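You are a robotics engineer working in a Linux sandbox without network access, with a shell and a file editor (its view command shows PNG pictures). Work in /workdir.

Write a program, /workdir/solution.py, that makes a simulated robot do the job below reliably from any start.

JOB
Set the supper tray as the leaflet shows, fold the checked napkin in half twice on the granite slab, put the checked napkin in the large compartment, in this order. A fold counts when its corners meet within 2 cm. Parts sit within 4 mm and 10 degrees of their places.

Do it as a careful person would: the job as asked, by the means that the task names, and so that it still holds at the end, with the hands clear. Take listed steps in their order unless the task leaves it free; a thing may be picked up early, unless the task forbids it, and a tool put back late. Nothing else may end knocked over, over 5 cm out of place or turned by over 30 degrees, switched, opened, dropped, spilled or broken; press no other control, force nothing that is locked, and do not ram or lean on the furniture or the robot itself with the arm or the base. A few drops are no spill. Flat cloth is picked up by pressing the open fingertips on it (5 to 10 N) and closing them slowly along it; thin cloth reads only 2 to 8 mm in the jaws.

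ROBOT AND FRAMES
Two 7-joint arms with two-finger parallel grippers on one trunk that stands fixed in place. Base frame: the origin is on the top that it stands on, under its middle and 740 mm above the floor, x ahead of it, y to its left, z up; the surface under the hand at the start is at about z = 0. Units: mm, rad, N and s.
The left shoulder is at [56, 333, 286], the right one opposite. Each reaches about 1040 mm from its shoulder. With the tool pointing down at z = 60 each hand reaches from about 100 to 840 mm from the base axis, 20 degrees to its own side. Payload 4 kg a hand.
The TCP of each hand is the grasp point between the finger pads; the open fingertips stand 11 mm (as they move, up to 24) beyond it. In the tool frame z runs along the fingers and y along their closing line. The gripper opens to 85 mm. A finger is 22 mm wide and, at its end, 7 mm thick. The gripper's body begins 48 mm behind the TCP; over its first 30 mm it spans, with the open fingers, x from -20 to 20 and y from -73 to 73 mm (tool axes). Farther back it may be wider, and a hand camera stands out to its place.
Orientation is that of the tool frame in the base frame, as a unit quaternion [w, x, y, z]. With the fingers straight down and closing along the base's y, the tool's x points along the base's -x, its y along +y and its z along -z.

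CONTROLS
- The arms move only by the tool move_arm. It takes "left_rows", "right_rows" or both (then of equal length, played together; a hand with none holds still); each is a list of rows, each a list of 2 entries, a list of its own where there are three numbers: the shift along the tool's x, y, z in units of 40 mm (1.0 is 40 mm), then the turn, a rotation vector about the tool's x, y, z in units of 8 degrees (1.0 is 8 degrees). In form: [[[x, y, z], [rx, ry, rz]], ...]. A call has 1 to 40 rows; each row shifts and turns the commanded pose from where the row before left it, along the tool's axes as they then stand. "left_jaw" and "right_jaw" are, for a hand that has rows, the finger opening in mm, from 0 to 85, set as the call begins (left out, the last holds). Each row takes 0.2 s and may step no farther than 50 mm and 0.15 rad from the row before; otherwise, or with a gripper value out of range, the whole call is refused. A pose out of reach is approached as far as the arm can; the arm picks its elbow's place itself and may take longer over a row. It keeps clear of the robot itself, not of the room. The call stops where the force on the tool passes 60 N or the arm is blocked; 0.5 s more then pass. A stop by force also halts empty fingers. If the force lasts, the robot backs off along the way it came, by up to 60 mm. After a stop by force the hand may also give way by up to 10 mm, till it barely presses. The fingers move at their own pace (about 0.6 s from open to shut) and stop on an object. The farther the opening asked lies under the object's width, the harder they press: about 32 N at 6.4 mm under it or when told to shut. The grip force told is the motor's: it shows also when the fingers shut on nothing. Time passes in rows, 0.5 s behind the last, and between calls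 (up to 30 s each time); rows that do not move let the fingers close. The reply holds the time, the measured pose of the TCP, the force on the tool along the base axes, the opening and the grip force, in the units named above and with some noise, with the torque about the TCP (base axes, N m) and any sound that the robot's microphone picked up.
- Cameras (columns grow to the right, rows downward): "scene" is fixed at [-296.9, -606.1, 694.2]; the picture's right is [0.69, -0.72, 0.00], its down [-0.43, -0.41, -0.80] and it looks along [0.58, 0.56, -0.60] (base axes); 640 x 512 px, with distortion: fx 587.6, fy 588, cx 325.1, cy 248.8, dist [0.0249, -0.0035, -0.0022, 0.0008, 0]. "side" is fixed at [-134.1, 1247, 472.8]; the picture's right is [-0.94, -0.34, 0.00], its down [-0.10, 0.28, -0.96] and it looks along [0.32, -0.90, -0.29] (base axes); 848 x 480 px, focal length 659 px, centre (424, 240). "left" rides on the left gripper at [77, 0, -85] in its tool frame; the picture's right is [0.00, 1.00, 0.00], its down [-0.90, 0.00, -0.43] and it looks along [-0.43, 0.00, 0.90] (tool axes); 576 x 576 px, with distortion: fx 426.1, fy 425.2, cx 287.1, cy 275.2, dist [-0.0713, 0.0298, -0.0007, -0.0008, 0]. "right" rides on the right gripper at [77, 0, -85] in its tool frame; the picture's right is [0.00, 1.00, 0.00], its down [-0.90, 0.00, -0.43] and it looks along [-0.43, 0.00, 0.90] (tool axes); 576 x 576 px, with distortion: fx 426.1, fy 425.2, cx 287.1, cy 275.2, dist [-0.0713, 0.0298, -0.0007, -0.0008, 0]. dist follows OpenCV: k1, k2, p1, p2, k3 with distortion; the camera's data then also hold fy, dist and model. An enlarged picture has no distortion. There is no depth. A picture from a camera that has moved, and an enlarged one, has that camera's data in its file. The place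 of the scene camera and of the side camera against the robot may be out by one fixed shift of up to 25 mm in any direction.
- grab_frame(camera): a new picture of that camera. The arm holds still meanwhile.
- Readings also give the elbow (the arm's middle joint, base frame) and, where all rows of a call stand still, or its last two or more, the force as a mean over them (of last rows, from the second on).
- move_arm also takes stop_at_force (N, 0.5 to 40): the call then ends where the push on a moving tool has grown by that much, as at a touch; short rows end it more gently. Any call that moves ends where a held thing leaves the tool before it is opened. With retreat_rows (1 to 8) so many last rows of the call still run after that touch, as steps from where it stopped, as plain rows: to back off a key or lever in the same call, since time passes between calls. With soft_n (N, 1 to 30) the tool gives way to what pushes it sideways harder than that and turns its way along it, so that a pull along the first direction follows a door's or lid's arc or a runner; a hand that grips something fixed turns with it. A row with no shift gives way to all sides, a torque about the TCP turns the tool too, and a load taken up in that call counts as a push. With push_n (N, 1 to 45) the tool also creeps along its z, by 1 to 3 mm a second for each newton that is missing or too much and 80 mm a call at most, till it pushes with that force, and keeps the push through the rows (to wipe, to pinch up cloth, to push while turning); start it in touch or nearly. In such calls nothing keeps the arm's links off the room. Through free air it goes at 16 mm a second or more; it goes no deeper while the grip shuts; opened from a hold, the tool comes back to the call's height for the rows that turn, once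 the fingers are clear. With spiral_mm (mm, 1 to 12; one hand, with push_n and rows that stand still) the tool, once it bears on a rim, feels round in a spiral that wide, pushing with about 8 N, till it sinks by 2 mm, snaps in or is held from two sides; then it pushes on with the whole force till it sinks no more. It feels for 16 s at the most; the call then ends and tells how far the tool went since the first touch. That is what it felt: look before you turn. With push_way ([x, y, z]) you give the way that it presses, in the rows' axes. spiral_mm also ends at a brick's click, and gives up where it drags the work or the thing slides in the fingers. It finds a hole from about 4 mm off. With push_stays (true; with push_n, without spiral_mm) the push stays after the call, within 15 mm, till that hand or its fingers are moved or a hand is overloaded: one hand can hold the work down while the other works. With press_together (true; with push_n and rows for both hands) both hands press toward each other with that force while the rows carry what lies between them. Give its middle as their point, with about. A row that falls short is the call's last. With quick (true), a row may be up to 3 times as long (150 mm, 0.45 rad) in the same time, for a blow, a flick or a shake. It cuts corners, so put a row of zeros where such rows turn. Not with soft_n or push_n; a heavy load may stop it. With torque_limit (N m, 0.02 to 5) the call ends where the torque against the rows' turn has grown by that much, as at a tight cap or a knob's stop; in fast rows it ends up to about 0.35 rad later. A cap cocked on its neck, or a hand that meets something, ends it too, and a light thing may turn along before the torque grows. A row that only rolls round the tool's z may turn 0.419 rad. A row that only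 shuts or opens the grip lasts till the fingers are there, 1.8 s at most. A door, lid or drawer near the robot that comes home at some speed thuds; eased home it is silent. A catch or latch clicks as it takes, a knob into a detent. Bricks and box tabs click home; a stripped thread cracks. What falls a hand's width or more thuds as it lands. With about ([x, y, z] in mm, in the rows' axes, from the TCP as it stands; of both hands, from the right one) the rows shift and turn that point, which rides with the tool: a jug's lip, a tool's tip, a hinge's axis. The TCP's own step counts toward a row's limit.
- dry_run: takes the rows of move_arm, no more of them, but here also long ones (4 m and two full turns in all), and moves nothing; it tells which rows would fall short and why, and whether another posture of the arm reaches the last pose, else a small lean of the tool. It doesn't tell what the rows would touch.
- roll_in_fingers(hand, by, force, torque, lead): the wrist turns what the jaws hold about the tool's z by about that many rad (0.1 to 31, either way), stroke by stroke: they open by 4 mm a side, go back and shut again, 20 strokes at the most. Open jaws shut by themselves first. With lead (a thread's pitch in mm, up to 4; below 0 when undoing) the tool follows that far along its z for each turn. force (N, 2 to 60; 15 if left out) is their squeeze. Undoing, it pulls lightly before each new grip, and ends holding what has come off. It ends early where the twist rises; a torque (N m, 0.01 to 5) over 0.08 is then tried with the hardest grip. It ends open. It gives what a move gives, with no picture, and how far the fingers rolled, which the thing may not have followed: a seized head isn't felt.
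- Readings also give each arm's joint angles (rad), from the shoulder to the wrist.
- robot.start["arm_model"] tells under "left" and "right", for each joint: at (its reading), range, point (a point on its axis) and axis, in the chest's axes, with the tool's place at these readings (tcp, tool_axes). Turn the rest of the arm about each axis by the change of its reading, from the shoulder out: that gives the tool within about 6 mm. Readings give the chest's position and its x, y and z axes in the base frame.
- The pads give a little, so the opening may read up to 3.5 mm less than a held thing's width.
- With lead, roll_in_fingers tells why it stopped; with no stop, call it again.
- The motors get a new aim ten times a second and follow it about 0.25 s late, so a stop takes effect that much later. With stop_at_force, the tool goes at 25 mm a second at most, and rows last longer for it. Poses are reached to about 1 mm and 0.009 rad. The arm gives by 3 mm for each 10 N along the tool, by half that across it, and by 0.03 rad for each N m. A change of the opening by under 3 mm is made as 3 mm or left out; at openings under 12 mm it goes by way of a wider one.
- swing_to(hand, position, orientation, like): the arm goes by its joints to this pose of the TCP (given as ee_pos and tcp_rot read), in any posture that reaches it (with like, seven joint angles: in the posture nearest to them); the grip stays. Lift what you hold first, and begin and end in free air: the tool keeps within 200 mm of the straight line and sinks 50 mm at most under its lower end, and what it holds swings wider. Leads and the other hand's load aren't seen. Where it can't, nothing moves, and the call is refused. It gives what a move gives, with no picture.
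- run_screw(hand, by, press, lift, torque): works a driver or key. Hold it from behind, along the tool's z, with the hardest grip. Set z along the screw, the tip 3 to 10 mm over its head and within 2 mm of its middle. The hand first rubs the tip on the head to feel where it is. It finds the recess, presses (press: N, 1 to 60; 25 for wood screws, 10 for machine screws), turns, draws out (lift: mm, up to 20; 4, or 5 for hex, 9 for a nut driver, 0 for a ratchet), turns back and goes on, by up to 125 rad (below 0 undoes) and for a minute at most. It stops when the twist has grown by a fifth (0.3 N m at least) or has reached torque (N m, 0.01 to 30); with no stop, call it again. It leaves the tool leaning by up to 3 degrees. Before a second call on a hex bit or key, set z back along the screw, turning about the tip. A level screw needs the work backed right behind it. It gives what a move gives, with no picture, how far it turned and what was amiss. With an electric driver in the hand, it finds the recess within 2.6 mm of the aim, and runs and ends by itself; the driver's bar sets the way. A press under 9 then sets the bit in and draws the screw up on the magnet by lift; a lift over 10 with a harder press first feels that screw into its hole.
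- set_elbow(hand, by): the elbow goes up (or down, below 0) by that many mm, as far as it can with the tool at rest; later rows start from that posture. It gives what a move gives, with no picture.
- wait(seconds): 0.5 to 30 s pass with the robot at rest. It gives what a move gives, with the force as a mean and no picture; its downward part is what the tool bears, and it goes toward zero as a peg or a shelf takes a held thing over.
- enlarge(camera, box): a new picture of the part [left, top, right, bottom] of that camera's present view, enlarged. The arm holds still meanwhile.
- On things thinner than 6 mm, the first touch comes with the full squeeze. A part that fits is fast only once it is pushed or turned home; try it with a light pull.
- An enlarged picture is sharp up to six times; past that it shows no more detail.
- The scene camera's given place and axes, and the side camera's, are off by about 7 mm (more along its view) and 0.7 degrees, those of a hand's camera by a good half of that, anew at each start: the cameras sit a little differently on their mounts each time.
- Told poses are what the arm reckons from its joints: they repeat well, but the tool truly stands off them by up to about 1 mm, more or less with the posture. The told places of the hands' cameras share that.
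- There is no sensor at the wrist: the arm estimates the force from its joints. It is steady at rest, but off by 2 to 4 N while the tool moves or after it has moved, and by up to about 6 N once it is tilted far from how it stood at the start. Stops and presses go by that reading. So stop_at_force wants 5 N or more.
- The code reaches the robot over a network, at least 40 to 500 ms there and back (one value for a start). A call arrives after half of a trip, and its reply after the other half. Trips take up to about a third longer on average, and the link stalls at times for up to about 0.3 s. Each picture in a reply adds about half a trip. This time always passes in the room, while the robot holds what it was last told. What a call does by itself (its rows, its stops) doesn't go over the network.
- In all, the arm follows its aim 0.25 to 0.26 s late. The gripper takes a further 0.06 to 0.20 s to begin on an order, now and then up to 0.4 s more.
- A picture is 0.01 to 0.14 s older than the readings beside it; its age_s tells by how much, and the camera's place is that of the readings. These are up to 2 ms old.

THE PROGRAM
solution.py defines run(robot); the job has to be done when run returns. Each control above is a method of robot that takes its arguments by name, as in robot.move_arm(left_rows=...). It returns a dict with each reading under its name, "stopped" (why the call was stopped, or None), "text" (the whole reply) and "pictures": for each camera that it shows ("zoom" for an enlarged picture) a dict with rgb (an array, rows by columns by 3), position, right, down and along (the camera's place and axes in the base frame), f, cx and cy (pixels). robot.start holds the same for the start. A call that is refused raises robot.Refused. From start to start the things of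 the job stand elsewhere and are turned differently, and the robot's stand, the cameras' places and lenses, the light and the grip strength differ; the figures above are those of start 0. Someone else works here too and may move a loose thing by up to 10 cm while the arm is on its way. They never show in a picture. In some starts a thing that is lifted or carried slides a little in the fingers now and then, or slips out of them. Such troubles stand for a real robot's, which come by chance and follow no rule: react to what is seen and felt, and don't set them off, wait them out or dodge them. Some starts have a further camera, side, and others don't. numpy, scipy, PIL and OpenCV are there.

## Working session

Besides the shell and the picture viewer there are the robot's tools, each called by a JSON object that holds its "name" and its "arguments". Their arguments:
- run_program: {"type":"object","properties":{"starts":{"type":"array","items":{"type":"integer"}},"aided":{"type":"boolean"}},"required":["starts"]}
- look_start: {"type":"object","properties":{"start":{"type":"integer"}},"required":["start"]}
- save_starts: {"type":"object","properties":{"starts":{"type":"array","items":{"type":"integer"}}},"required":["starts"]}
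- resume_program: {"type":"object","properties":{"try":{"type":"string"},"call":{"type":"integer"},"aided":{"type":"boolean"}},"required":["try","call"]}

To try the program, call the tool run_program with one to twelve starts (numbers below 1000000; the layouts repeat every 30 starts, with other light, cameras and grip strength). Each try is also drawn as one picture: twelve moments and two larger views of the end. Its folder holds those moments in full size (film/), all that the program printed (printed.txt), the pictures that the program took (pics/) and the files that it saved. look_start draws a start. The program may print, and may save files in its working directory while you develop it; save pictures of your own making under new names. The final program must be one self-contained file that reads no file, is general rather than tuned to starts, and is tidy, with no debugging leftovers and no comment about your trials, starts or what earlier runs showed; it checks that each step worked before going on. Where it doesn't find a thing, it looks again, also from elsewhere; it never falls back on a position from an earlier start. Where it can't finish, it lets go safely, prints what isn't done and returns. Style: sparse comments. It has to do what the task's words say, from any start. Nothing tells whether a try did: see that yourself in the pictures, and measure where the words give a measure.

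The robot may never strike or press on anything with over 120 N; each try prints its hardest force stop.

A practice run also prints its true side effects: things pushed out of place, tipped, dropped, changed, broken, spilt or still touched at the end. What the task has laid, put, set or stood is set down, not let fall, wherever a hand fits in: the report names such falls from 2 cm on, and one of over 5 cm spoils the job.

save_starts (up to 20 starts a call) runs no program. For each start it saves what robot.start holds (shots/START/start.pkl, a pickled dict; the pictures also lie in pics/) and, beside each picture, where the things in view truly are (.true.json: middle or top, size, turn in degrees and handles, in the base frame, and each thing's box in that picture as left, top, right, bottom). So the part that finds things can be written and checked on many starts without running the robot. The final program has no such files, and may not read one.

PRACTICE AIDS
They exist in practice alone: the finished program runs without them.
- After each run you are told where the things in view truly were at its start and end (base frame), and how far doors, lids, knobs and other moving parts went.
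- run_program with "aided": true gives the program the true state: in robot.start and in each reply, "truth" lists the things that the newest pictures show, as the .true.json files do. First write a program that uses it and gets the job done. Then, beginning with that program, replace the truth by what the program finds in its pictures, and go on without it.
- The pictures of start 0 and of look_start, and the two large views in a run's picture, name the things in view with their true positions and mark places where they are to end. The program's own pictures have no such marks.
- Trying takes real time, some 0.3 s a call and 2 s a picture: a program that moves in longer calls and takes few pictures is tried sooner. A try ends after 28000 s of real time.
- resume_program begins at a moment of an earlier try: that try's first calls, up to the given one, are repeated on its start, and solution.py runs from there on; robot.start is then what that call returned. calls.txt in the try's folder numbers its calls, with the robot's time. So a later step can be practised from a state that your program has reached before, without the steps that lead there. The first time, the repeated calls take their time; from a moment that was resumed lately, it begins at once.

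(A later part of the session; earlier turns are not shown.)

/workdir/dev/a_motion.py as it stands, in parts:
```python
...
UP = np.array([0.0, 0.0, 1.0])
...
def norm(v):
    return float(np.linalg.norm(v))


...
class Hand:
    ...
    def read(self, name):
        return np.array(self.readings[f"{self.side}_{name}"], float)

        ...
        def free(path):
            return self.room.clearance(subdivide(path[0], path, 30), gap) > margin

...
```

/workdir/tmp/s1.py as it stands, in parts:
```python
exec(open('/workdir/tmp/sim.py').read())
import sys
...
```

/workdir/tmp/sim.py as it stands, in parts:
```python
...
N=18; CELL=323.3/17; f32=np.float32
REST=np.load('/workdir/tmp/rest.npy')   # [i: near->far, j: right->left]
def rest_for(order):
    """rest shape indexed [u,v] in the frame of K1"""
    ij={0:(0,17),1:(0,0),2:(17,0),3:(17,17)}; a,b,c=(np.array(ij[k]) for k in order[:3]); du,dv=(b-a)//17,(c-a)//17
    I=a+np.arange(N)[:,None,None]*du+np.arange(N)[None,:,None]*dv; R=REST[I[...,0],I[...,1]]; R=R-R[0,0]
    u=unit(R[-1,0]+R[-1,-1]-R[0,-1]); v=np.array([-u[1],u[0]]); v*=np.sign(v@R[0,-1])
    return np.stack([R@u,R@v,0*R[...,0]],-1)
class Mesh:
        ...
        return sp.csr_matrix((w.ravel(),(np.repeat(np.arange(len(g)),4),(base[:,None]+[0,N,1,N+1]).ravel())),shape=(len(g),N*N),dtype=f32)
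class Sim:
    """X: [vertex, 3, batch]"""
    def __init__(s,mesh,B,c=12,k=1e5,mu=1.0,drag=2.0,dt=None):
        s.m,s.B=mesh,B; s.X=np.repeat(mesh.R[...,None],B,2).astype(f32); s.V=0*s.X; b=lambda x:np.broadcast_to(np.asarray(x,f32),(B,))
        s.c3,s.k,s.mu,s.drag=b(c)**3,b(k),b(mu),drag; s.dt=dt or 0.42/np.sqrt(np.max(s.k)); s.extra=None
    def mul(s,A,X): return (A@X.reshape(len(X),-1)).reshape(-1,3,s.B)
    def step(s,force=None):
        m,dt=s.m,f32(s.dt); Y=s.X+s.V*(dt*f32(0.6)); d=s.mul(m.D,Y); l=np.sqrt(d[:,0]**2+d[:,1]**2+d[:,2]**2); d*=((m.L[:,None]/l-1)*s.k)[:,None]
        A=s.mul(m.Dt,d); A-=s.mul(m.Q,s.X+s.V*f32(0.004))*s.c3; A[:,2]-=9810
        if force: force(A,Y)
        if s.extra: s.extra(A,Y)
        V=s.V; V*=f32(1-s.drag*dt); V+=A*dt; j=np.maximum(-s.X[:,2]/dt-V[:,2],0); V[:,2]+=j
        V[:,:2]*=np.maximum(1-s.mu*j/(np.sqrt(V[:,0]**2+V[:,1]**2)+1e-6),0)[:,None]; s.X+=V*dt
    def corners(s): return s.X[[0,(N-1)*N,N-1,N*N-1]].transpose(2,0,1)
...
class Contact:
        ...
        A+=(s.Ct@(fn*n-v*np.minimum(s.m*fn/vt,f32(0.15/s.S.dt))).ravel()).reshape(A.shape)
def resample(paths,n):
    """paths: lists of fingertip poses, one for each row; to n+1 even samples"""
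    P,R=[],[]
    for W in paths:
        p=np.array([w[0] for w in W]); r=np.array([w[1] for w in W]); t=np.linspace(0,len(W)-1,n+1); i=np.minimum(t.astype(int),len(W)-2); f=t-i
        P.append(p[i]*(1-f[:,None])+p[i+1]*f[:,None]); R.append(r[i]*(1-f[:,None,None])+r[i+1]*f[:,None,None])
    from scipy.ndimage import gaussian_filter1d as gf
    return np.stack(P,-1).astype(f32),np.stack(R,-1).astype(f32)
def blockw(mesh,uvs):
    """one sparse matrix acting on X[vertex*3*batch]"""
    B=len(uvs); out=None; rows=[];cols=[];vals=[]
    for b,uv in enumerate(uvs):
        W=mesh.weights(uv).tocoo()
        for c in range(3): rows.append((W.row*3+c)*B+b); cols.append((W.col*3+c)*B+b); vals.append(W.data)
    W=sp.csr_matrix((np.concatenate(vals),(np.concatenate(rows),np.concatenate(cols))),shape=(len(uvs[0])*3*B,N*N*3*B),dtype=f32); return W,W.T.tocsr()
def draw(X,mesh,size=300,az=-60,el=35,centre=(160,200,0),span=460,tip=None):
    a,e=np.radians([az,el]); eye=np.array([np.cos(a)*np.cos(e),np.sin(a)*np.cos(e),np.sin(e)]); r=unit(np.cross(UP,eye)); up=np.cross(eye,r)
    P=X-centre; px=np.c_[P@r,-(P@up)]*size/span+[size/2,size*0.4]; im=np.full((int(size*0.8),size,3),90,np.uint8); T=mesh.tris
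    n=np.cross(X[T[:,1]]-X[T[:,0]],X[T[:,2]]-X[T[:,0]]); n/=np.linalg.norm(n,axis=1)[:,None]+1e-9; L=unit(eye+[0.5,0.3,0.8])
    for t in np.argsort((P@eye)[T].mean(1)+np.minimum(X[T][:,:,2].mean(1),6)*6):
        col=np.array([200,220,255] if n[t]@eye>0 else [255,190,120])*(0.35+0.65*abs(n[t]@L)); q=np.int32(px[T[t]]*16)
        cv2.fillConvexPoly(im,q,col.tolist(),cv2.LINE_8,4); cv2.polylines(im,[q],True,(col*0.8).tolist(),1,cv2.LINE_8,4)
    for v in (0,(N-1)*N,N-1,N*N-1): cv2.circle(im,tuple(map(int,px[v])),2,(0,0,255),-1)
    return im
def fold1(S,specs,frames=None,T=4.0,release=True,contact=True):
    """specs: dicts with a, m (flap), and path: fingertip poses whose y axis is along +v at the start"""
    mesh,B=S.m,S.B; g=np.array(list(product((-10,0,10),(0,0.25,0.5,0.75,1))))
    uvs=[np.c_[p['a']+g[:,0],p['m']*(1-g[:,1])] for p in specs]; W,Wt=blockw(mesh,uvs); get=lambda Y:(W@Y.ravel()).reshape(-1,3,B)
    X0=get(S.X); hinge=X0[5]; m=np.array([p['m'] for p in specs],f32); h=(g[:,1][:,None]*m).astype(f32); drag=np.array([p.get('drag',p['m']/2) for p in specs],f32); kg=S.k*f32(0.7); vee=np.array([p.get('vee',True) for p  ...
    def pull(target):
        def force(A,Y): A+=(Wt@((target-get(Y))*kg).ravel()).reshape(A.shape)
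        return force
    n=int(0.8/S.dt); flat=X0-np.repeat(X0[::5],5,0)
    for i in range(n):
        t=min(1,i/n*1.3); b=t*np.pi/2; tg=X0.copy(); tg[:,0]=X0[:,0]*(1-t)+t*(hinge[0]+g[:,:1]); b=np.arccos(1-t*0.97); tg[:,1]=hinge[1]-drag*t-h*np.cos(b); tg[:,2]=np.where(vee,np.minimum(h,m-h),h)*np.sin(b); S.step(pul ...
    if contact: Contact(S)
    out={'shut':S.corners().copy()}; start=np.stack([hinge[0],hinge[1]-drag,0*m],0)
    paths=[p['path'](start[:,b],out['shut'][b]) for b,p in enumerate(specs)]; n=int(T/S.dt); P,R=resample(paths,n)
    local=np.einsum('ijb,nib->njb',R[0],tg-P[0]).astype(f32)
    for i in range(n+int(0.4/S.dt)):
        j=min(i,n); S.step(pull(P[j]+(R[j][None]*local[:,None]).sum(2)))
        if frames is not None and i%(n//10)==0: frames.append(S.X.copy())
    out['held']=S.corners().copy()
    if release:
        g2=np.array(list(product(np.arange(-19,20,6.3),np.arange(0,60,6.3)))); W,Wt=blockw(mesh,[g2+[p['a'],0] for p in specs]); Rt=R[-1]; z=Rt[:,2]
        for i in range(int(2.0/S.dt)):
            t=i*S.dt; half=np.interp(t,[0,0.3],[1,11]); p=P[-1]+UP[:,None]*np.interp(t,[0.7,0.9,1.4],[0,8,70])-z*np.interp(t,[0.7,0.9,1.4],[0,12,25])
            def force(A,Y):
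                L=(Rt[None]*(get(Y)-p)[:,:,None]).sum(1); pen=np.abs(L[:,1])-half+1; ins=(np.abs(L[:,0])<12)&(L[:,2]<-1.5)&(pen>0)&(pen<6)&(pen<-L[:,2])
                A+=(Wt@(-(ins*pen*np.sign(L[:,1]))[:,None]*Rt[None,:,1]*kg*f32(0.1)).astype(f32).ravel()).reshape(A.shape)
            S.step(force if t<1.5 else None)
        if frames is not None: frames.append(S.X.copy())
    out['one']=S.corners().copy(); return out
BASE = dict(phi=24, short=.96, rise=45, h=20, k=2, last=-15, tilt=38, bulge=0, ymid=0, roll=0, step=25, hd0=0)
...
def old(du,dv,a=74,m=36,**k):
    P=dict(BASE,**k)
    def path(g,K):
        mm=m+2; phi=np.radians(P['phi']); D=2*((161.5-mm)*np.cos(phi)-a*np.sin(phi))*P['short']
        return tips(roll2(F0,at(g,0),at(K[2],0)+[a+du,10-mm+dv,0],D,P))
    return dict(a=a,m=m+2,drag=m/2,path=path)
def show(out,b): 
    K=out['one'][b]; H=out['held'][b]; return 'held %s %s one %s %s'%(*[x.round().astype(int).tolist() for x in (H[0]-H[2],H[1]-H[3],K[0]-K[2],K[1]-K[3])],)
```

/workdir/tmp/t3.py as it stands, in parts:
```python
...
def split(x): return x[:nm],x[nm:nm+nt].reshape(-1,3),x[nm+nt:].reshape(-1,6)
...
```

```bash
cd /workdir; cat dev/c_cloth.py dev/f_table.py dev/h_run.py
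```

```text
class Outline:
    """The napkin's outline: four sides, each a curve round a rectangle."""

    def __init__(self, centre, yaw, sides):
        self.sides = sides
        self.corners = []
        for k in range(4):
            (a, b), (c, d) = sides[k][[-8, -1]], sides[(k + 1) % 4][[7, 0]]
            ahead, back = unit(unit(b - a) + way(yaw + 90 * k + 90)), unit(unit(d - c) + way(yaw + 90 * k))
            self.corners.append(b + ahead * np.linalg.solve(np.array([ahead[:2], -back[:2]]).T, (d - b)[:2])[0])
        self.corners = np.array(self.corners)
        self.centre, self.yaw = centre, yaw
        self.points = np.concatenate([np.vstack([s, c]) for s, c in zip(sides, self.corners)])
        self.size = np.array([np.median(sides[k] @ way(yaw + 90 * k)) - np.median(sides[k + 2] @ way(yaw + 90 * k))
                              for k in (0, 1)])

    def edge(self, near, inward):
        """The point of the outline that lies in line with `near` along `inward`."""
        side = self.sides[int(np.round(wrap(heading(-inward) - self.yaw) / 90)) % 4]
        aside = np.abs((side - near) @ np.cross(UP, inward))
        return near + inward * np.mean((side[aside < aside.min() + 9] - near) @ inward)


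def see_napkin(view, near, half=270):
    """The outline of the checked cloth near a point, or None."""
    points = grid(near, 0, half)
    rgb, free = view.sample(points, view.colours(0.9)), view.sample(points, view.free) > 0
    red, green, blue = np.moveaxis(rgb + 1, -1, 0)
    checks = ((red - 2 * green + blue) / (red + green + blue) > 0.22) & (red > 1.9 * green) & (red > 40) & free
    checks = cv2.morphologyEx(checks.astype(np.uint8), cv2.MORPH_OPEN, disc(2))
    count, labels = cv2.connectedComponents(cv2.dilate(checks, disc(15)))
    if count < 2:
        return None
    cloth = checks * (labels == 1 + np.argmax(np.bincount(labels[checks > 0])[1:]))
    if cloth.sum() < 1500:
        return None
    middle, size, yaw = cv2.minAreaRect(points[cloth > 0][:, :2].astype(np.float32))
    centre, size = at(middle, near[2]), np.array(size) / 2

    # A colour table learnt inside and outside the red checks tells cloth from ground.
    hull = cv2.fillConvexPoly(np.zeros_like(checks), cv2.convexHull(cv2.findNonZero(cloth)), 1)
    away = cv2.distanceTransform(1 - hull, cv2.DIST_L2, 3)
    shade = np.log(rgb + 1)
    cells = np.stack([(shade[..., 0] - shade[..., 1]) * 30 + 8, (shade[..., 1] - shade[..., 2]) * 30 + 12,
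                      shade[..., 1] * 9 - 15], axis=-1)
    cells = np.ravel_multi_index(tuple(np.moveaxis(cells.astype(int), -1, 0)), (64, 40, 40), mode="clip")
    inside, outside = (ndimage.gaussian_filter(np.bincount(cells[m], minlength=102400).reshape(64, 40, 40)
                                               / max(m.sum(), 1), 1.0).ravel()
                       for m in ((hull > 0) & free, (away > 14) & (away < 45) & free))
    vote = ((inside - outside) / (inside + outside + 2e-6))[cells].astype(np.float32) * free

    sides, seen = [], []
    for k in range(4):
        out, depth, length = yaw + 90 * k, size[k % 2], size[1 - k % 2]
        band = grid(centre + (depth - 10) * way(out), out, (36, max(length - 12, 12)))
        cell = (band - points[0, 0]).astype(np.float32)
        votes = cv2.remap(vote, cell[..., 1], cell[..., 0], cv2.INTER_LINEAR)
        gain = ndimage.gaussian_filter1d(np.cumsum(votes, axis=0), 7, axis=1, mode="nearest")
        best = ndimage.gaussian_filter1d(np.argmax(gain, axis=0) + 0.5, 4, mode="nearest")
        sides.append((band[0] + best[:, None] * way(out))[::3])
        seen.append(view.sample((sides[-1] + 4 * way(out))[None], view.free).mean())
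    outline = Outline(centre, yaw, sides)
    outline.whole = min(seen) > 0.9
    return outline


class Table:
    """The two hands and what is known of the things on the table."""

    def __init__(self, robot):
        self.room, readings = Room(), dict(robot.start)
        self.hands = [Hand(robot, readings, self.room, side) for side in ("left", "right")]
        self.parts = make_parts()
        self.slab = None

    def nearest(self, point):
        return sorted(self.hands, key=lambda hand: norm((hand.chain.base - point)[:2]))

    def use(self, hand):
        """Parks the other hand; at first use, learns from the tray how the camera sits."""
        for other in self.hands:
            if other is not hand:
                other.park()
        if self.room.tray is None or hand.calibrated:
            return []
        middle = at(self.room.tray, 12)
        yaws = heading(hand.chain.base - middle) + np.arange(-40, 41, 20)
        views = [hand.look_at(middle, distance, yaws + turned, raise_by=6)
                 for turned, distance in ((-90, 440), (0, 320), (90, 440))]
        place, mount, share = fit_tray([self.bare(view) for view in views], self.room.tray, hand.mount,
                                       (10, 10, 1.5, *MOUNT_GIVE))
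        if share < 0.7:
            raise Trouble("the tray doesn't show where it was seen")
        self.note_tray(place)
        hand.mount, hand.calibrated = mount, True
        return views

    def bare(self, view):
        """The view without the parts on the tray."""
        view = copy(view)
        view.free = view.free.copy()
        for part in self.parts:
            if part.pose and self.room.level(part.pose[0]):
                view.hide(part.body())
        return view

    def overview(self, offset=0):
        views = []
        for hand in self.hands:
            for other in self.hands:
                if other is not hand:
                    other.park()
            for bearing in offset + np.array([-55, 0, 55]):
                with suppress(Trouble):
                    views.append(hand.look_at(at(hand.chain.base + 370 * way(bearing), 0), 620, [bearing + 180], raise_by=6))
            if hand.wood is None and any(view.hand is hand for view in views):
                hand.wood = wood_colour([view for view in views if view.hand is hand])
        return views

    def survey(self, offset):
        """Finds the tray, the leaflets, the napkin and the parts from high above."""
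        room = self.room
        room.posts["unseen"] = [((400, 0), 2000, 280)]
        views = self.overview(offset)
        del room.posts["unseen"]
        fits = [fit_tray([min(views, key=lambda view: norm(view.position - at(guess, 0)))], guess, np.zeros(6), (10, 10, 2))
                for guess in spot_tray(views)[:3]]
        room.tray = max(fits, key=lambda fit: fit[2])[0]
        room.leaflets, self.slab = spot_leaflets(views, room.tray), spot_napkin(views)
        if self.slab is None or not room.leaflets:
            raise Trouble("the napkin or the leaflet wasn't found")
        self.hands = self.nearest(room.on_tray((0, 100)))
        views += self.use(self.hands[0])
        for view in views:
            view.seat(view.hand.mount)
        room.leaflets = spot_leaflets([view for view in views if view.hand.calibrated], room.tray, room.leaflets)
        for part in self.parts:
            self.search(part, views)
        room.clutter = spot_clutter(views, room, self.slab)

    def get_bearings(self):
        for offset in (0, 20):
            with suppress(Trouble):
                return self.survey(offset)
        self.survey(-20)

    def note(self, part, pose):
        part.pose = pose
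        self.room.posts[part.name] = part.posts()

    def note_tray(self, place):
        for part in self.parts:
            if part.placed:
                self.note(part, (part.pose[0] + self.place_of(part, place) - self.place_of(part), part.pose[1]))
        self.room.tray = place

    def search(self, part, views, fallen=False):
        pose, share = find_part(views, part, self.room, None, fallen)
        if share < 0.5:
            raise Trouble(f"the {part.name} wasn't found")
        self.note(part, pose)

    def notice(self, view, part, sought=True):
        """Brings the part's pose up to date; False if the picture doesn't show it."""
        if not sought and view.sample(part.body()[None], view.free).mean() < 0.9:
            return False
        fits = [fit_part(view, part, part.pose, (4, 4, 0, 0, 0, 3))]
        if fits[0][1] < 0.8:
            fits.append(find_part([view], part, self.room, part.pose[0], sought))
            fits.append(fit_leaning(view, part, fits[0][0], self.room) if sought else (None, 0.0))
        pose, share = max(fits, key=lambda fit: fit[1])
        if share < (0.55 if sought else 0.7):
            return False
        self.note(part, part.turned(view, pose))
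        return True

    def look_for(self, part):
        """Looks at the part from above, and farther round if it has gone."""
        for distance in (330, 480, None, 330):
            if distance is None:
                self.search(part, self.overview(12), fallen=True)
                continue
            near = norm(part.pose[0] - self.hands[0].chain.base) < 700
            hand = self.hands[0] if near else self.nearest(part.pose[0])[0]
            self.use(hand)
            view = hand.look_at(part.pose[0], distance)
            for other in self.parts:
                if other is not part and not other.placed:
                    self.notice(view, other, sought=False)
            if self.notice(view, part):
                return
        raise Trouble(f"the {part.name} wasn't found")

    def see_tray(self, view, span):
        """The tray's place as a near picture shows it, looked for within `span` of the last."""
        view, last = self.bare(view), self.room.tray
        fits = [fit_tray([view], last + [x, y, 0], view.hand.mount, (2, 2, 0.4), (5, 3, 2))
                for x, y in product(np.linspace(-span, span, 2 + span // 3), repeat=2)]
        place, _, share = max(fits, key=lambda fit: fit[2] - 0.02 * norm(fit[0] - last))
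        return place if share > 0.45 else last

    def place_of(self, part, tray=None):
        tray = self.room.tray if tray is None else tray
        if part.under:
            cup = self.parts[0]
            return cup.pose[0] + self.place_of(cup, tray) - self.place_of(cup) + (cup.top - 7) * UP
        spot = RINGS[part.name][:2] if part.name in RINGS else SPOON_PLACE
        return at(tray, TRAY_FLOOR) + turn(UP, tray[2]) @ at(spot, 0)

    def goals(self, part):
        """The part's place, then ways to put it into the large compartment and take it anew from there."""
        yield (self.place_of(part), turn(UP, self.room.tray[2])), part.period or 30
        middle, trial = self.room.on_tray(COMPARTMENT, TRAY_FLOOR), copy(part)
        yield (middle, np.eye(3)), 30
        for yaw in range(0, 360 * part.lies, 30):
            trial.pose = middle + (part.radius + 1) * UP, turn(UP, yaw) @ part.pose[1]
            if plan_move(self.hands, trial, (middle, np.eye(3)), 30, ()):
                yield trial.pose, 360

    def take(self, move):
        """Grips the part as planned; False if it has moved or the fingers missed it."""
        hand, part = move.hand, move.part
        hand.travel(move.poses(), jaw=move.opening)
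        for _ in range(3):
            before = part.pose
            if not self.notice(hand.picture(), part) or part.moved(move.start) > 9:
                return False
            if part.moved(before) < 2.5:
                break
        hover, grasp = move.poses()[:2]
        hand.move([hover])
        if not hand.move([grasp], step=5, stop_at_force=8):
            pose, share = fit_part(hand.picture(), part, part.pose, (4, 4, 0, 0, 0, 2))
            if share > 0.4 and norm(pose[0] - part.pose[0]) < 5:
                hand.stay(jaw=0)
                if abs(hand.gap - part.width) < 4.5:
                    return True
                hand.stay(jaw=move.opening)
        hand.move([hover], step=20)
        return False

    def put(self, move):
        """Carries the part to its goal and sets it down; False if it slipped out."""
        hand, part = move.hand, move.part
        stop = hand.move(move.poses()[2:-1], step=20)
        part.pose = compose(hand.pose, move.hold)
        if hand.gap < part.width - 4.5:
            self.note(part, (at(part.pose[0], self.room.level(part.pose[0])), upright(part.pose[1])))
            hand.back_off(move.opening, 70)
            self.note_tray(self.see_tray(hand.look_at(at(self.room.tray, 12), 400), 14))
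            return False
        goal = at(part.pose[0], move.goal[0][2] if part.lies else self.room.level(part.pose[0])), part.pose[1]
        if not stop:
            view = hand.picture()
            give = (4, 1.5, 1.5 if isinstance(part, Spoon) else 4, 1, 3 if isinstance(part, Cup) else 1.5, 1)
            pose, share = fit_part(view, part, part.pose, give, hand.pose)
            if share > 0.4:
                part.pose, move.hold = pose, compose(inverse(hand.pose), pose)
            shift = self.place_of(part, self.see_tray(view, 3)) - self.place_of(part)
            goal = move.goal[0] + shift + part.bias, move.goal[1]
        seat = move.tool_at(goal)
        if not stop:
            hand.move([raised(seat, 15)], step=10, settle=1)
        hand.move([raised(seat, -5)], step=2, stop_at_force=6)
        if hand.pose[0][2] - seat[0][2] > 4.5 and not stop and not isinstance(part, Spoon):
            hand.stay(3, push_n=8, spiral_mm=3, push_way=(hand.pose[1].T @ -UP).tolist())
        self.note(part, goal)
        hand.back_off(part.width + 16, part.top - part.tips + 28)
        return norm(goal[0] - self.place_of(part)) < 15

    def sits(self, hand, part):
        """Whether the part is seen in its place. Nothing guides the spoon, so its aim is corrected."""
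        loose = isinstance(part, Spoon)
        view = hand.look_at((2 * self.place_of(part) + at(self.room.tray, 0)) / 3, 320)
        self.note_tray(self.see_tray(view, 10))
        pose, share = fit_part(view, part, (self.place_of(part), part.pose[1]), (4, 4, 0, 0, 0, 3))
        if share < 0.6:
            return False
        self.note(part, part.turned(view, pose))
        off = pose[0] - self.place_of(part)
        twist = (heading(part.pose[1][:, 0]) - self.room.tray[2] + 60) % 120 - 60 if part.period else 0
        if loose and 2.2 < norm(off) < 6:
            part.bias = part.bias - 0.6 * off
        return norm(off) < (2.2 if loose else 2.8) and abs(twist) < 6.5

    def set_part(self, part):
        shunned, why = [], f"the {part.name} doesn't sit in its place"
        for _ in range(10):
            try:
                self.look_for(part)
                move = next(filter(None, (plan_move(self.hands, part, *goal, shunned) for goal in self.goals(part))), None)
                if move is None:
                    self.room.clutter = None
                    raise Trouble(f"no way to take the {part.name} to its place")
                self.use(move.hand)
                shunned.append((move.hand, move.tool_at(part.pose)[1]))
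                if self.take(move):
                    shunned.pop()
                    part.placed = self.put(move) and self.sits(move.hand, part)
                elif part.moved(move.start) > 20:
                    shunned.pop()
            except Trouble as trouble:
                why = trouble
            if part.placed:
                return
        raise Trouble(why)


def run(robot):
    table = Table(robot)
    steps = [("look over the table", table.get_bearings)]
    steps += [(f"set the {part.name}", partial(table.set_part, part)) for part in table.parts]
    for done, (_, step) in enumerate(steps):
        try:
            step()
        except (Trouble, robot.Refused) as trouble:
            print(f"Stopped: {trouble}. Not done:", ", ".join(name for name, _ in steps[done:]))
            break
    for hand in table.hands:
        with suppress(Trouble, robot.Refused):
            hand.park()
```

```bash
cd /workdir; cat > tmp/jit.py <<'EOF'
"""A tiny AVX-512 code generator: 16 cloths are stepped side by side."""
import mmap, ctypes, struct, numpy as np
from contextlib import contextmanager
SIZE=160<<20
_mem=mmap.mmap(-1,SIZE,flags=mmap.MAP_PRIVATE|mmap.MAP_ANONYMOUS|0x40); BASE=ctypes.addressof(ctypes.c_char.from_buffer(_mem)); _top=[0]
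_exe=mmap.mmap(-1,1<<20,flags=mmap.MAP_PRIVATE|mmap.MAP_ANONYMOUS,prot=7); EXE=ctypes.addressof(ctypes.c_char.from_buffer(_exe))
def alloc(*shape,dtype=np.float32):
    n=int(np.prod(shape)); a=np.frombuffer(_mem,dtype,n,_top[0]).reshape(shape); _top[0]+=(4*n+63)//64*64; return a
addr=lambda a:a.ctypes.data
AX,CX,DX,SI,DI,R8,R9,R10,R11=0,1,2,6,7,8,9,10,11
code=bytearray(); free=list(range(32)); _pool=alloc(512); _consts={}
def val(x):
    if isinstance(x,Op): return x
    i=_consts.setdefault(float(x),len(_consts)); _pool[i]=x; return M(None,addr(_pool)+4*i,1)
def modrm(r,m): return bytes([(r&7)<<3|4,0x25] if m.base is None else [0x80|(r&7)<<3|4,0x20|m.base&7])+struct.pack('<i',m.disp)
def evex(op,mp,pp,r,v,rm,mask=0,z=0,imm=None,b=None):
    if isinstance(rm,M): X,B,bb,tail=0,(rm.base or 0)>>3,rm.bc if b is None else b,modrm(r,rm)
    else: X,B,bb,tail=rm.r>>4,rm.r>>3&1,0,bytes([0xC0|(r&7)<<3|rm.r&7])
    code.extend(bytes([0x62,((r>>3&1)<<7|X<<6|B<<5|(r>>4)<<4)^0xF0|mp,(~v&15)<<3|4|pp,z<<7|0x40|bb<<4|(1-(v>>4))<<3|mask,op])+tail+(b'' if imm is None else bytes([imm])))
def reg(x,copy=False):
    x=val(x)
    if isinstance(x,Z) and not copy: return x
    d=Z(); evex(0x18,2,1,d.r,0,x,b=0) if isinstance(x,M) and x.bc else evex(0x10,1,0,d.r,0,x); return d
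def bin_(op,a,b,comm=False):
    a,b=val(a),val(b)
    if comm and isinstance(a,M): a,b=b,a
    a=reg(a); d=Z(); evex(op,1,0,d.r,a.r,b); return d
class Op:
    __add__=__radd__=lambda a,b:bin_(0x58,a,b,1); __mul__=__rmul__=lambda a,b:bin_(0x59,a,b,1)
    __sub__=lambda a,b:bin_(0x5C,a,b); __rsub__=lambda a,b:bin_(0x5C,b,a); __truediv__=lambda a,b:bin_(0x5E,a,b); __rtruediv__=lambda a,b:bin_(0x5E,b,a); __neg__=lambda a:a*-1.0
class Z(Op):
    def __init__(s): s.r=free.pop()
    def __del__(s): free.append(s.r)
class M(Op):
    def __init__(s,base,disp,bc=0): s.base,s.disp,s.bc=base,int(disp),bc
    def put(s,x): x=reg(x); evex(0x11,1,0,x.r,0,s)
vmin=lambda a,b:bin_(0x5D,a,b,1); vmax=lambda a,b:bin_(0x5F,a,b,1); vabs=lambda a:vmax(a,-a)
def rsqrt(a): d=Z(); evex(0x4E,2,1,d.r,0,val(a)); return d
def acc(d,a,b,neg=False):
    a,b=val(a),val(b)
    if isinstance(a,M): a,b=b,a
    a=reg(a); evex(0xBC if neg else 0xB8,2,1,d.r,a.r,b); return d
def dot(a,b):
    d=val(a[0])*b[0]
    for x,y in zip(a[1:],b[1:]): acc(d,x,y)
    return d
def less(a,b,both=False): a=reg(a); evex(0xC2,1,0,1,a.r,val(b),mask=int(both),imm=1)
def pick(a,b=0.0): a,b=val(a),reg(b); d=Z(); evex(0x65,2,1,d.r,b.r,a,mask=1); return d
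def vec(base,disp,n=3): return [M(base,disp+64*i) for i in range(n)]
def sub(a,b): return [x-y for x,y in zip(a,b)]
def scale(a,s): s=reg(s); return [s*x for x in a]
def cross(a,b): return [acc(a[(i+1)%3]*b[(i+2)%3],a[(i+2)%3],b[(i+1)%3],True) for i in range(3)]
def put(ms,xs):
    for m,x in zip(ms,xs): m.put(x)
def addto(ms,xs,w=1.0,neg=False):
    for m,x in zip(ms,xs): m.put(acc(reg(m),x,w,neg))
def gpr(op,r,m): code.extend(bytes([0x40|(r>>3)<<2|(m.base or 0)>>3,op])+modrm(r,m))
load=lambda r,m:gpr(0x8B,r,m); store=lambda m,r:gpr(0x89,r,m); lea=lambda r,m:gpr(0x8D,r,m)
def jump(op): code.extend(op+b'\0\0\0\0'); return len(code)
def land(j,to=None): code[j-4:j]=struct.pack('<i',(len(code) if to is None else to)-j)
@contextmanager
def loop(r,start,end,stride):
    """start: an address as M; end: the cell that holds the end address"""
    if start is not None: lea(r,start)
    gpr(0x3B,r,end); j=jump(b'\x0f\x83'); top=len(code); yield
    lea(r,M(r,stride)); gpr(0x3B,r,end); land(jump(b'\x0f\x82'),top); land(j)
@contextmanager
def if_any(): code.extend(b'\xc5\xf8\x98\xc9'); j=jump(b'\x0f\x84'); yield; land(j)
def cell(x=0): c=alloc(16,dtype=np.int32); c[0]=x; return c
A=lambda a,bc=0:M(None,addr(a),bc)
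_used=[0]
def finish():
    code.extend(b'\xc5\xf8\x77\xc3'); o=_used[0]; _exe[o:o+len(code)]=bytes(code); _used[0]+=len(code)//64*64+64; code.clear(); return ctypes.CFUNCTYPE(None,ctypes.c_int)(EXE+o)
def flush_denormals():
    c=cell(0x9FC0); code.extend(b'\x0f\xae'+modrm(2,A(c))); finish()(0)
EOF
cat > tmp/fast.py <<'EOF'
exec(open('/workdir/tmp/sim.py').read().split('class Sim:')[0])
_s=open('/workdir/tmp/sim.py').read(); exec(_s[_s.index('def resample'):_s.index('def blockw')]); exec(_s[_s.index('def draw'):_s.index('def fold1')]); exec(_s[_s.index('BASE ='):])
import sys; sys.path.insert(0,'/workdir/tmp'); import jit as J
from jit import M,A,vec,sub,scale,dot,cross,put,addto,reg,acc,vmin,vmax,vabs,rsqrt,less,pick,loop,load,store,lea,if_any,alloc,addr,cell,AX,CX,DX,SI,DI,R8,R9,R10,R11
B=16; NV=N*N; VS=15*64; oX,oV,oY,oZ,oA=(192*i for i in range(5))
_VV=alloc(NV+4*N+8,5,3,B); VV=_VV[2*N+4:2*N+4+NV]; VA=lambda i:addr(VV)+VS*np.asarray(i)
PAR=alloc(12,B); K_,C3,MU,MUS,DT,KC,KD,KF,DRAG,THICK,STAMP,BD=(A(PAR[i]) for i in range(12))
def table(n,w): t=alloc(n,w,dtype=np.int32); return t,t.view(f32),cell(addr(t))
ET,ETf,Eend=table(901,4); QT,QTf,Qend=table(NV,32); TT_,_,Tend=table(578,8); GT,GTf,Gend=table(400,16*11); CT,CTf,Cend=table(60000,16*9); FT,FTf,Fend=table(2000,8)
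EE,EEf,EEend=table(901,16*9); Vend=cell(VA(NV)); NEAR,_,_=table(578*NV,2); SIDE=alloc(578*NV,B); PAIR,_,_=table(901*450,2); SIDE2=alloc(901*450,B); FING=alloc(20,B)
OFFS=[-2*N-1,-2*N+1,-N-2,-N-1,-N,-N+1,-N+2,-1,0,1,N-2,N-1,N,N+1,N+2,2*N-1,2*N+1]; R4=(AX,CX,DX,R8)
def blend(rs,ws,o): return [dot([M(r,o+64*c) for r in rs],ws) for c in range(3)]
def build_step():
    top=len(J.code); k=reg(K_)
    with loop(SI,A(ET),A(Eend),16):
        load(AX,M(SI,0)); load(CX,M(SI,4)); d=sub(vec(AX,oY),vec(CX,oY)); s=acc(reg(0.5),dot(d,d),M(SI,8,1),True)*k; addto(vec(AX,oA),d,s); addto(vec(CX,oA),d,s,True)
    with loop(SI,A(GT),A(Gend),64*11):
        for i in range(3): load(R4[i],M(SI,4*i))
        w=[reg(x) for x in vec(SI,64)]; T=[x+y for x,y in zip(vec(SI,64*5),vec(SI,64*8))]; put(vec(SI,64*5),T); f=scale(sub(T,blend(R4[:3],w,oY)),M(SI,64*4))
        for r,x in zip(R4,w): addto(vec(r,oA),f,x)
    del d,s,w,T,f,x
    with loop(SI,A(CT),A(Cend),64*9):
        for i in range(4): load(R4[i],M(SI,4*i))
        w=[reg(x) for x in vec(SI,64,4)]; n=[reg(x) for x in vec(SI,64*5)]; pen=(THICK-dot(blend(R4,w,oY),n))*M(SI,64*8); less(0.0,pen)
        with if_any():
            v=blend(R4,w,oV); vn=dot(v,n); fn=pick(vmax(vmin(pen,0.4)*KC-vn*KD*M(SI,64*8),0.0)); v=[acc(x,y,vn,True) for x,y in zip(v,n)]
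            c=vmin(MUS*fn*rsqrt(dot(v,v)+1e-6),KF*M(SI,64*8)); f=[acc(fn*y,x,c,True) for x,y in zip(v,n)]
            for r,x in zip(R4,w): addto(vec(r,oA),f,x)
    del w,n,pen,v,vn,fn,c,f,x
    P,R,half=vec(None,addr(FING)),[vec(None,addr(FING[3+3*i])) for i in range(3)],A(FING[12])
    put(P,[x+y for x,y in zip(P,vec(None,addr(FING[13])))])
    with loop(SI,A(FT),A(Fend),32):
        for i in range(3): load(R4[i],M(SI,4*i))
        w=[reg(M(SI,12+4*i,1)) for i in range(3)]; p=sub(blend(R4[:3],w,oY),P); L=[dot(p,r) for r in R]; ay=vabs(L[1])
        px,pi,po,pz=12.0-vabs(L[0]),ay-half+1.0,half+8.0-ay+vmax(-0.4*L[2]-4.0,0.0),-1.0*L[2]+A(FING[16]); pen=vmin(vmin(px,pz),vmin(pi,po)); less(0.0,pen)
        with if_any():
            f=vmin(vmax(pen,0.0),1.0)*KC*0.3; e=pen+1e-4; less(px,e); fx=pick(f); less(L[0],0.0); fx=pick(-fx,fx); less(pz,e); fz=pick(f)
            less(po,e); fy=pick(f); less(pi,e); fy=pick(-f,fy); less(L[1],0.0); fy=pick(-fy,fy); f=[dot([fx,fy,fz],[r[c] for r in R]) for c in range(3)]
            for r,x in zip(R4,w): addto(vec(r,oA),f,x)
    del w,p,L,ay,px,pi,po,pz,pen,f,e,fx,fy,fz,x
    lea(AX,M(None,VA(0))); dt=reg(DT); idt=1.0/dt
    with loop(SI,A(QT),A(Qend),128):
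        z=[reg(x) for x in vec(AX,oZ)]; q=[reg(0.0) for _ in range(3)]
        for i,o in enumerate(OFFS):
            if o:
                w=reg(M(SI,4*i,1))
                for c in range(3): acc(q[c],z[c]-M(AX,o*VS+oZ+64*c),w)
        addto(vec(AX,oA),q,C3); lea(AX,M(AX,VS))
    with loop(AX,M(None,VA(0)),A(Vend),VS):
        v=[acc(x*DRAG,a,dt) for x,a in zip(vec(AX,oV),vec(AX,oA))]; X=[reg(x) for x in vec(AX,oX)]; j=vmax(-(X[2]*idt+v[2]),0.0); s=vmax(1.0-MU*j*rsqrt(dot(v[:2],v[:2])+1e-9),0.0)
        v=[v[0]*s,v[1]*s,v[2]+j]; put(vec(AX,oV),v); X=[acc(x,y,dt) for x,y in zip(X,v)]; put(vec(AX,oX),X); h=dt*0.6
        put(vec(AX,oY),[acc(reg(x,True),y,h) for x,y in zip(X,v)]); put(vec(AX,oZ),[acc(reg(x,True),y,BD) for x,y in zip(X,v)]); put(vec(AX,oA),[0.0,0.0,-9810.0])
    J.code.extend(b'\xff\xcf'); J.land(J.jump(b'\x0f\x85'),top); return J.finish()
def record(rs,w,n,d,act,side):
    """side: the sign kept from the last detection, times its stamp"""
    less(d,0.0); now=pick(-1.0,1.0); less(side,0.0); old=pick(-1.0,1.0); less(STAMP-1.5,vabs(side)); less(-2.5,old*d,True); sg=pick(old,now); side.put(sg*act*STAMP)
    for i,r in enumerate(rs): store(M(R10,4*i),r)
    put(vec(R10,64,4),w); put(vec(R10,64*5),scale(n,sg)); M(R10,64*8).put(act); lea(R10,M(R10,64*9))
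def build_detect():
    lea(R10,A(CT))
    with loop(SI,A(TT_),A(Tend),32):
        for i in range(3): load(R4[i+1],M(SI,4*i))
        e1,e2=sub(vec(DX,oX),vec(CX,oX)),sub(vec(R8,oX),vec(CX,oX)); C=[(a+b)*(1/3)+p for a,b,p in zip(e1,e2,vec(CX,oX))]; n=cross(e1,e2); i2=1.0/dot(n,n)
        g1,g2=scale(cross(e2,n),i2),scale(cross(n,e1),i2); n=scale(n,rsqrt(1.0/i2)); del e1,e2,i2; load(R9,M(SI,12))
        with loop(R9,None,M(SI,16),8):
            load(AX,M(R9,0)); r=sub(vec(AX,oX),C); less(dot(r,r),16.5**2)
            with if_any():
                w1,w2,d=dot(r,g1)+1/3,dot(r,g2)+1/3,dot(r,n); del r; w0=1.0-w1-w2; less(-0.08,vmin(vmin(w1,w2),w0)); less(vabs(d),4.5,True)
                with if_any(): act=pick(1.0); load(R11,M(R9,4)); record(R4,[1.0,-w0,-w1,-w2],n,d,act,M(R11,0))
    del C,n,g1,g2,w0,w1,w2,d,act
    with loop(SI,A(EE),A(EEend),64*9):
        load(AX,M(SI,0)); load(CX,M(SI,4)); put(vec(SI,64),[(a+b)*0.5 for a,b in zip(vec(AX,oX),vec(CX,oX))]); e=sub(vec(CX,oX),vec(AX,oX)); put(vec(SI,256),e)
        less(1.2,vabs(e[2])+M(SI,16,1)); M(SI,448).put(pick(1.0))
    del e
    with loop(SI,A(EE),A(EEend),64*9):
        load(AX,M(SI,0)); load(CX,M(SI,4)); C=[reg(x) for x in vec(SI,64)]; load(R9,M(SI,8))
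        with loop(R9,None,M(SI,12),8):
            load(DI,M(R9,0)); r=sub(C,vec(DI,64)); less(dot(r,r),24.0**2)
            with if_any():
                less(0.5,M(SI,448)+M(DI,448),True)
                with if_any():
                    a,b=vec(SI,256),vec(DI,256); n=cross(a,b); n2=dot(n,n)+1e-3; less(8000.0,n2,True); s,t=dot(cross(b,n),r)/n2*-1.0,dot(cross(a,n),r)/n2*-1.0; n=scale(n,rsqrt(n2)); d=dot(r,n); del r
                    less(vmax(vabs(s),vabs(t)),0.52,True); less(vabs(d),4.0,True)
                    with if_any(): act=pick(1.0); load(DX,M(DI,0)); load(R8,M(DI,4)); load(R11,M(R9,4)); record(R4,[0.5-s,0.5+s,t-0.5,-0.5-t],n,d,act,M(R11,0))
    store(A(Cend),R10); return J.finish()
_step=build_step(); _detect=build_detect(); J.flush_denormals(); _stamp=[10]
class Cloth:
    TICK=0.008
    def __init__(s,mesh,c=26,k=5e6,mu=1.0,mus=None,drag=2.0,edges=True,bd=0.002):
        s.m=m=mesh; s.n=int(np.ceil(s.TICK/(0.42/np.sqrt(np.max(k))))); s.dt=dt=s.TICK/s.n; s.k=k; s.X=VV[:,0]; s.V=VV[:,1]; s.contact=True
        for i,x in enumerate((k,np.asarray(c,float)**3,mu,mu if mus is None else mus,dt,np.asarray(k)*0.12,0.05/dt,0.08/dt,1-drag*dt,2.0,0,bd)): PAR[i]=x
        ET[:,:2]=VA(m.e); ETf[:,2]=0.5/m.L**2; Eend[0]=addr(ET)+ET.nbytes; Q=np.pad(m.Q.toarray(),((0,0),(50,50))); i=np.arange(NV)
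        for j,o in enumerate(OFFS): QTf[:,j]=Q[i,i+o+50]
        assert abs(QTf[:,:17].sum(1)).max()<1e-2; Qend[0]=addr(QT)+QT.nbytes; ij=np.stack(np.divmod(i,N),1); T=m.tris
        far=(np.abs(ij[None,:,None]-ij[T][:,None]).max(-1).min(-1)>=1)&(np.linalg.norm(ij[None]-ij[T].mean(1)[:,None],axis=-1)>1.3); t,v=np.nonzero(far)
        NEAR[:len(t),0]=VA(v); NEAR[:len(t),1]=addr(SIDE)+64*np.arange(len(t)); TT_[:,:3]=VA(T); o=addr(NEAR)+8*np.searchsorted(t,np.arange(579)); TT_[:,3],TT_[:,4]=o[:-1],o[1:]; Tend[0]=addr(TT_)+TT_.nbytes
        mid=ij[m.e].mean(1); a,b=np.nonzero(np.triu((np.linalg.norm(mid[:,None]-mid[None],axis=-1)>1.45))); PAIR[:len(a),0]=addr(EE)+576*b; PAIR[:len(a),1]=addr(SIDE2)+64*np.arange(len(a))
        EE[:,:2]=VA(m.e); o=addr(PAIR)+8*np.searchsorted(a,np.arange(902)); EE[:,2],EE[:,3]=o[:-1],o[1:]; EEf[:,4]=0; EEend[0]=addr(EE)+EE.nbytes*edges; s.set(m.R[...,None])
    def set(s,X):
        VV[:]=0; VV[:,0]=VV[:,2]=VV[:,3]=X; Cend[0]=addr(CT); _stamp[0]+=5; s.attach(None); s.fingers(None)
    def locate(s,uv):
        g=np.clip(np.asarray(uv,float)/CELL,0,N-1-1e-6); i=g.astype(int); x,y=(g-i).T; c=i[:,0]*(N-1)+i[:,1]; n=(N-1)**2
        if s.m.diag>0: up=y>x; return c+n*up,np.where(up[:,None],np.c_[1-y,x,y-x],np.c_[1-x,x-y,y])
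        up=x+y>1; return c+n*up,np.where(up[:,None],np.c_[1-y,x+y-1,1-x],np.c_[1-x-y,x,y])
    def attach(s,uvs,k=0.5):
        """uvs[lane][point]; returns the points' present places [point,3,lane]"""
        Gend[0]=addr(GT)
        if uvs is None: return
        slots={}; s.slot=np.zeros((len(uvs[0]),B),int); G=GTf.reshape(-1,11,B); G[:,1:]=0; out=np.zeros((len(uvs[0]),3,B),f32)
        for b,uv in enumerate(uvs):
            t,w=s.locate(uv); used={}; out[:,:,b]=(s.X[s.m.tris[t],:,b]*w[...,None]).sum(1); load_=np.bincount(s.m.tris[t].ravel(),w.ravel(),NV)
            for p,x in enumerate(t): used[x]=used.get(x,0)+1; s.slot[p,b]=j=slots.setdefault((x,used[x]),len(slots)); GT[j,:3]=VA(s.m.tris[x])
            G[s.slot[:,b],1:4,b]=w; G[s.slot[:,b],4,b]=np.max(s.k)*min(k,1.6/load_.max())
        Gend[0]+=704*len(slots); s.G=G; s.gi=(s.slot[:,None]*11+5+np.arange(3)[:,None])*B+np.arange(B); s.T=out; s.flat=GTf.reshape(-1); return out
    def fingers(s,uv):
        Fend[0]=addr(FT)
        if uv is not None: t,w=s.locate(uv); n=len(t); FT[:n,:3]=VA(s.m.tris[t]); FTf[:n,3:6]=w; Fend[0]+=32*n
    def finger_pose(s,p0,p1,R,half,sole=-1.0): FING[:3]=p0; FING[3:12]=R.transpose(1,0,2).reshape(9,B); FING[12]=half; FING[13:16]=(p1-p0)/s.n; FING[16]=sole
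    def tick(s,T=None):
        if s.contact: _stamp[0]+=1; PAR[10]=_stamp[0]; _detect(0)
        if T is not None: s.flat[s.gi]=s.T; s.flat[s.gi+3*B]=(T-s.T)/s.n; s.T=T
        _step(s.n)
    def corners(s): return s.X[[0,(N-1)*N,N-1,N*N-1]].transpose(2,0,1).copy()
    def carry(s,paths,T,frames=None,wait=0.3):
        n=int(T/s.TICK); P,R=resample(paths,n); local=np.einsum('ijb,nib->njb',R[0],s.T-P[0]).astype(f32); from scipy.ndimage import gaussian_filter1d as gf
        ext=lambda a:gf(np.concatenate([a[:1]]*20+[a]+[a[-1:]]*int(wait/s.TICK)),7,axis=0,mode='nearest'); P,R=ext(P),ext(R); W=P[:,None]+np.einsum('tijb,njb->tnib',R,local)
        for i,w in enumerate(W):
            s.tick(w)
            if frames is not None and i%(len(W)//10)==0 and i: frames.append(s.X.copy())
        return P[-1],R[-1]
    def release(s,P,R,uv,opening=22,rest=0.5):
        s.attach(None); s.fingers(uv); z=R[:,2]; pos=lambda t:P+UP[:,None]*np.interp(t,[0.5,0.7,1.1],[0,8,70])-z*np.interp(t,[0.5,0.7,1.1],[0,12,25])
        for i in range(int((1.1+rest)/s.TICK)):
            t=i*s.TICK; s.finger_pose(pos(t),pos(t+s.TICK),R,np.interp(t,[0,0.25],[1,opening/2])); s.tick()
            if t>1.1: s.fingers(None)
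def patch(u0,u1,v0,v1,step=6.33): return np.array(list(product(np.arange(max(u0,0),min(u1,323.4),step),np.arange(max(v0,0),min(v1,323.4),step))))
def vee(S,specs):
    g=np.array(list(product((-10,0,10),(0,0.25,0.5,0.75,1)))); X0=S.attach([np.c_[p['a']+g[:,0],p['m']*(1-g[:,1])] for p in specs])
    hinge=X0[5]; m=np.array([p['m'] for p in specs],f32); h=g[:,1][:,None]*m; drag=np.array([p.get('drag',p['m']/2) for p in specs],f32); v=np.array([p.get('vee',True) for p in specs]); n=int(0.7/S.TICK); S.contact=False
    for i in range(n):
        t=min(1,(i+1)/n*1.3); tg=X0.copy(); tg[:,0]=X0[:,0]*(1-t)+t*(hinge[0]+g[:,:1]); b=np.arccos(1-t*0.945); tg[:,1]=hinge[1]-drag*t-h*np.cos(b); tg[:,2]=np.where(v,np.minimum(h,m-h),h)*np.sin(b); S.tick(tg)
    S.contact=True; return np.stack([hinge[0],hinge[1]-drag,0*m],0)
def fold1(S,specs,frames=None,T=4.0):
    start=vee(S,specs); out={'shut':S.corners()}; P,R=S.carry([p['path'](start[:,b],out['shut'][b]) for b,p in enumerate(specs)],T,frames); out['held']=S.corners(); out['K']=(Cend[0]-addr(CT))//576
    a=[p['a'] for p in specs]; S.release(P,R,patch(min(a)-19,max(a)+20,0,60))
    if frames is not None: frames.append(S.X.copy())
    out['one']=S.corners(); return out
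EOF
cat > tmp/s2.py <<'EOF'
exec(open('/workdir/tmp/fast.py').read())
mesh=Mesh(rest_for([3,0,2,1]),-1); combos=list(product((18,22,25,28),(0.6,1.0),(-15,-2)))
for e in (0,1):
    t=time.time(); S=Cloth(mesh,c=[c[0] for c in combos],mu=[c[1] for c in combos],edges=e); fr=[]; t1=time.time()
    out=fold1(S,[old(0,-8,last=c[2]) for c in combos],fr)
    for b,c in enumerate(combos): print(c,show(out,b),'top',int(S.X[:,2,b].max()))
    print(t1-t,time.time()-t1,out['K'])
cv2.imwrite('/workdir/tmp/s0.png',np.vstack([np.hstack([draw(fr[i][:,:,b],mesh) for i in(1,3,5,7,9,-1)]) for b in(2,6,10,14)]))
EOF
OMP_NUM_THREADS=1 python tmp/s2.py
```

```text
(18, 0.6, -15) held [6, -60, 22] [-6, -7, 4] one [9, -41, 6] [6, -19, 4] top 48
(18, 0.6, -2) held [6, -62, 23] [-2, -19, 4] one [4, -54, 12] [0, -19, 4] top 50
(18, 1.0, -15) held [3, -51, 6] [-7, -4, 4] one [-6, -58, 8] [-12, -7, 6] top 22
(18, 1.0, -2) held [0, -41, 15] [-3, -12, 6] one [2, -37, 4] [-1, -14, 4] top 22
(22, 0.6, -15) held [3, -58, 11] [-13, 26, 18] one [-7, -4, 0] [-9, 27, 0] top 24
(22, 0.6, -2) held [1, -48, 15] [-2, -14, 3] one [-1, 0, 2] [-2, 19, 0] top 26
(22, 1.0, -15) held [3, -55, 10] [-4, -8, 4] one [-5, 0, 2] [-6, 26, 0] top 23
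(22, 1.0, -2) held [1, -47, 15] [-1, -52, 17] one [10, -82, 4] [8, -56, 5] top 26
(25, 0.6, -15) held [0, -46, 12] [-16, 33, 12] one [2, -34, 4] [-8, 21, 22] top 22
(25, 0.6, -2) held [0, -40, 15] [-11, 22, 20] one [12, -24, 37] [-4, 17, 16] top 37
(25, 1.0, -15) held [1, -41, 14] [-13, 29, 15] one [4, -40, 17] [-7, 18, 25] top 25
(25, 1.0, -2) held [0, -39, 17] [-10, 20, 22] one [6, -41, 17] [-5, 15, 24] top 25
(28, 0.6, -15) held [4, -58, 14] [-14, 29, 16] one [-3, -5, 1] [-5, 18, 0] top 27
(28, 0.6, -2) held [3, -52, 20] [-8, 15, 30] one [-2, -3, 1] [-3, 18, 0] top 28
(28, 1.0, -15) held [5, -60, 14] [-12, 25, 18] one [-2, -2, 0] [-4, 20, 0] top 26
(28, 1.0, -2) held [3, -53, 19] [-7, 12, 30] one [-1, 0, 2] [-2, 18, 0] top 28
0.09073829650878906 1.069157600402832 646
(18, 0.6, -15) held [1, -54, 14] [-6, -6, 5] one [-6, -58, 4] [-13, -7, 7] top 22
(18, 0.6, -2) held [-1, -45, 16] [-3, -16, 3] one [1, -43, 4] [-2, -19, 4] top 26
(18, 1.0, -15) held [2, -47, 14] [-4, -8, 4] one [2, -56, 4] [-2, -26, 7] top 19
(18, 1.0, -2) held [0, -40, 18] [1, -53, 9] one [20, -15, 4] [-1, 20, 0] top 22
(22, 0.6, -15) held [1, -48, 13] [-17, 34, 10] one [3, -39, 5] [-13, 28, 12] top 22
(22, 0.6, -2) held [0, -43, 13] [-14, 26, 13] one [3, -42, 4] [-9, 17, 15] top 24
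(22, 1.0, -15) held [3, -56, 11] [-6, -7, 4] one [1, -40, 10] [-2, -14, 5] top 22
(22, 1.0, -2) held [1, -47, 16] [1, -51, 4] one [-1, 4, 2] [-2, 20, 0] top 23
(25, 0.6, -15) held [0, -47, 13] [-17, 34, 9] one [9, -27, 38] [-8, 23, 17] top 37
(25, 0.6, -2) held [0, -39, 15] [-12, 23, 20] one [11, -28, 36] [-4, 18, 17] top 35
(25, 1.0, -15) held [5, -59, 13] [-11, 25, 19] one [-5, -1, 2] [-7, 26, 0] top 24
(25, 1.0, -2) held [2, -48, 17] [-1, -9, 10] one [-2, 3, 2] [-3, 22, 0] top 24
(28, 0.6, -15) held [4, -59, 14] [-13, 28, 16] one [-3, 2, 2] [-5, 25, 0] top 25
(28, 0.6, -2) held [3, -52, 20] [-6, 8, 27] one [1, 0, -2] [-1, 18, 0] top 28
(28, 1.0, -15) held [5, -60, 14] [-11, 26, 18] one [-2, 0, 2] [-3, 20, 0] top 26
(28, 1.0, -2) held [3, -54, 20] [-5, 6, 30] one [0, 1, 2] [-2, 19, 0] top 28
0.07016158103942871 2.4759817123413086 1491
```

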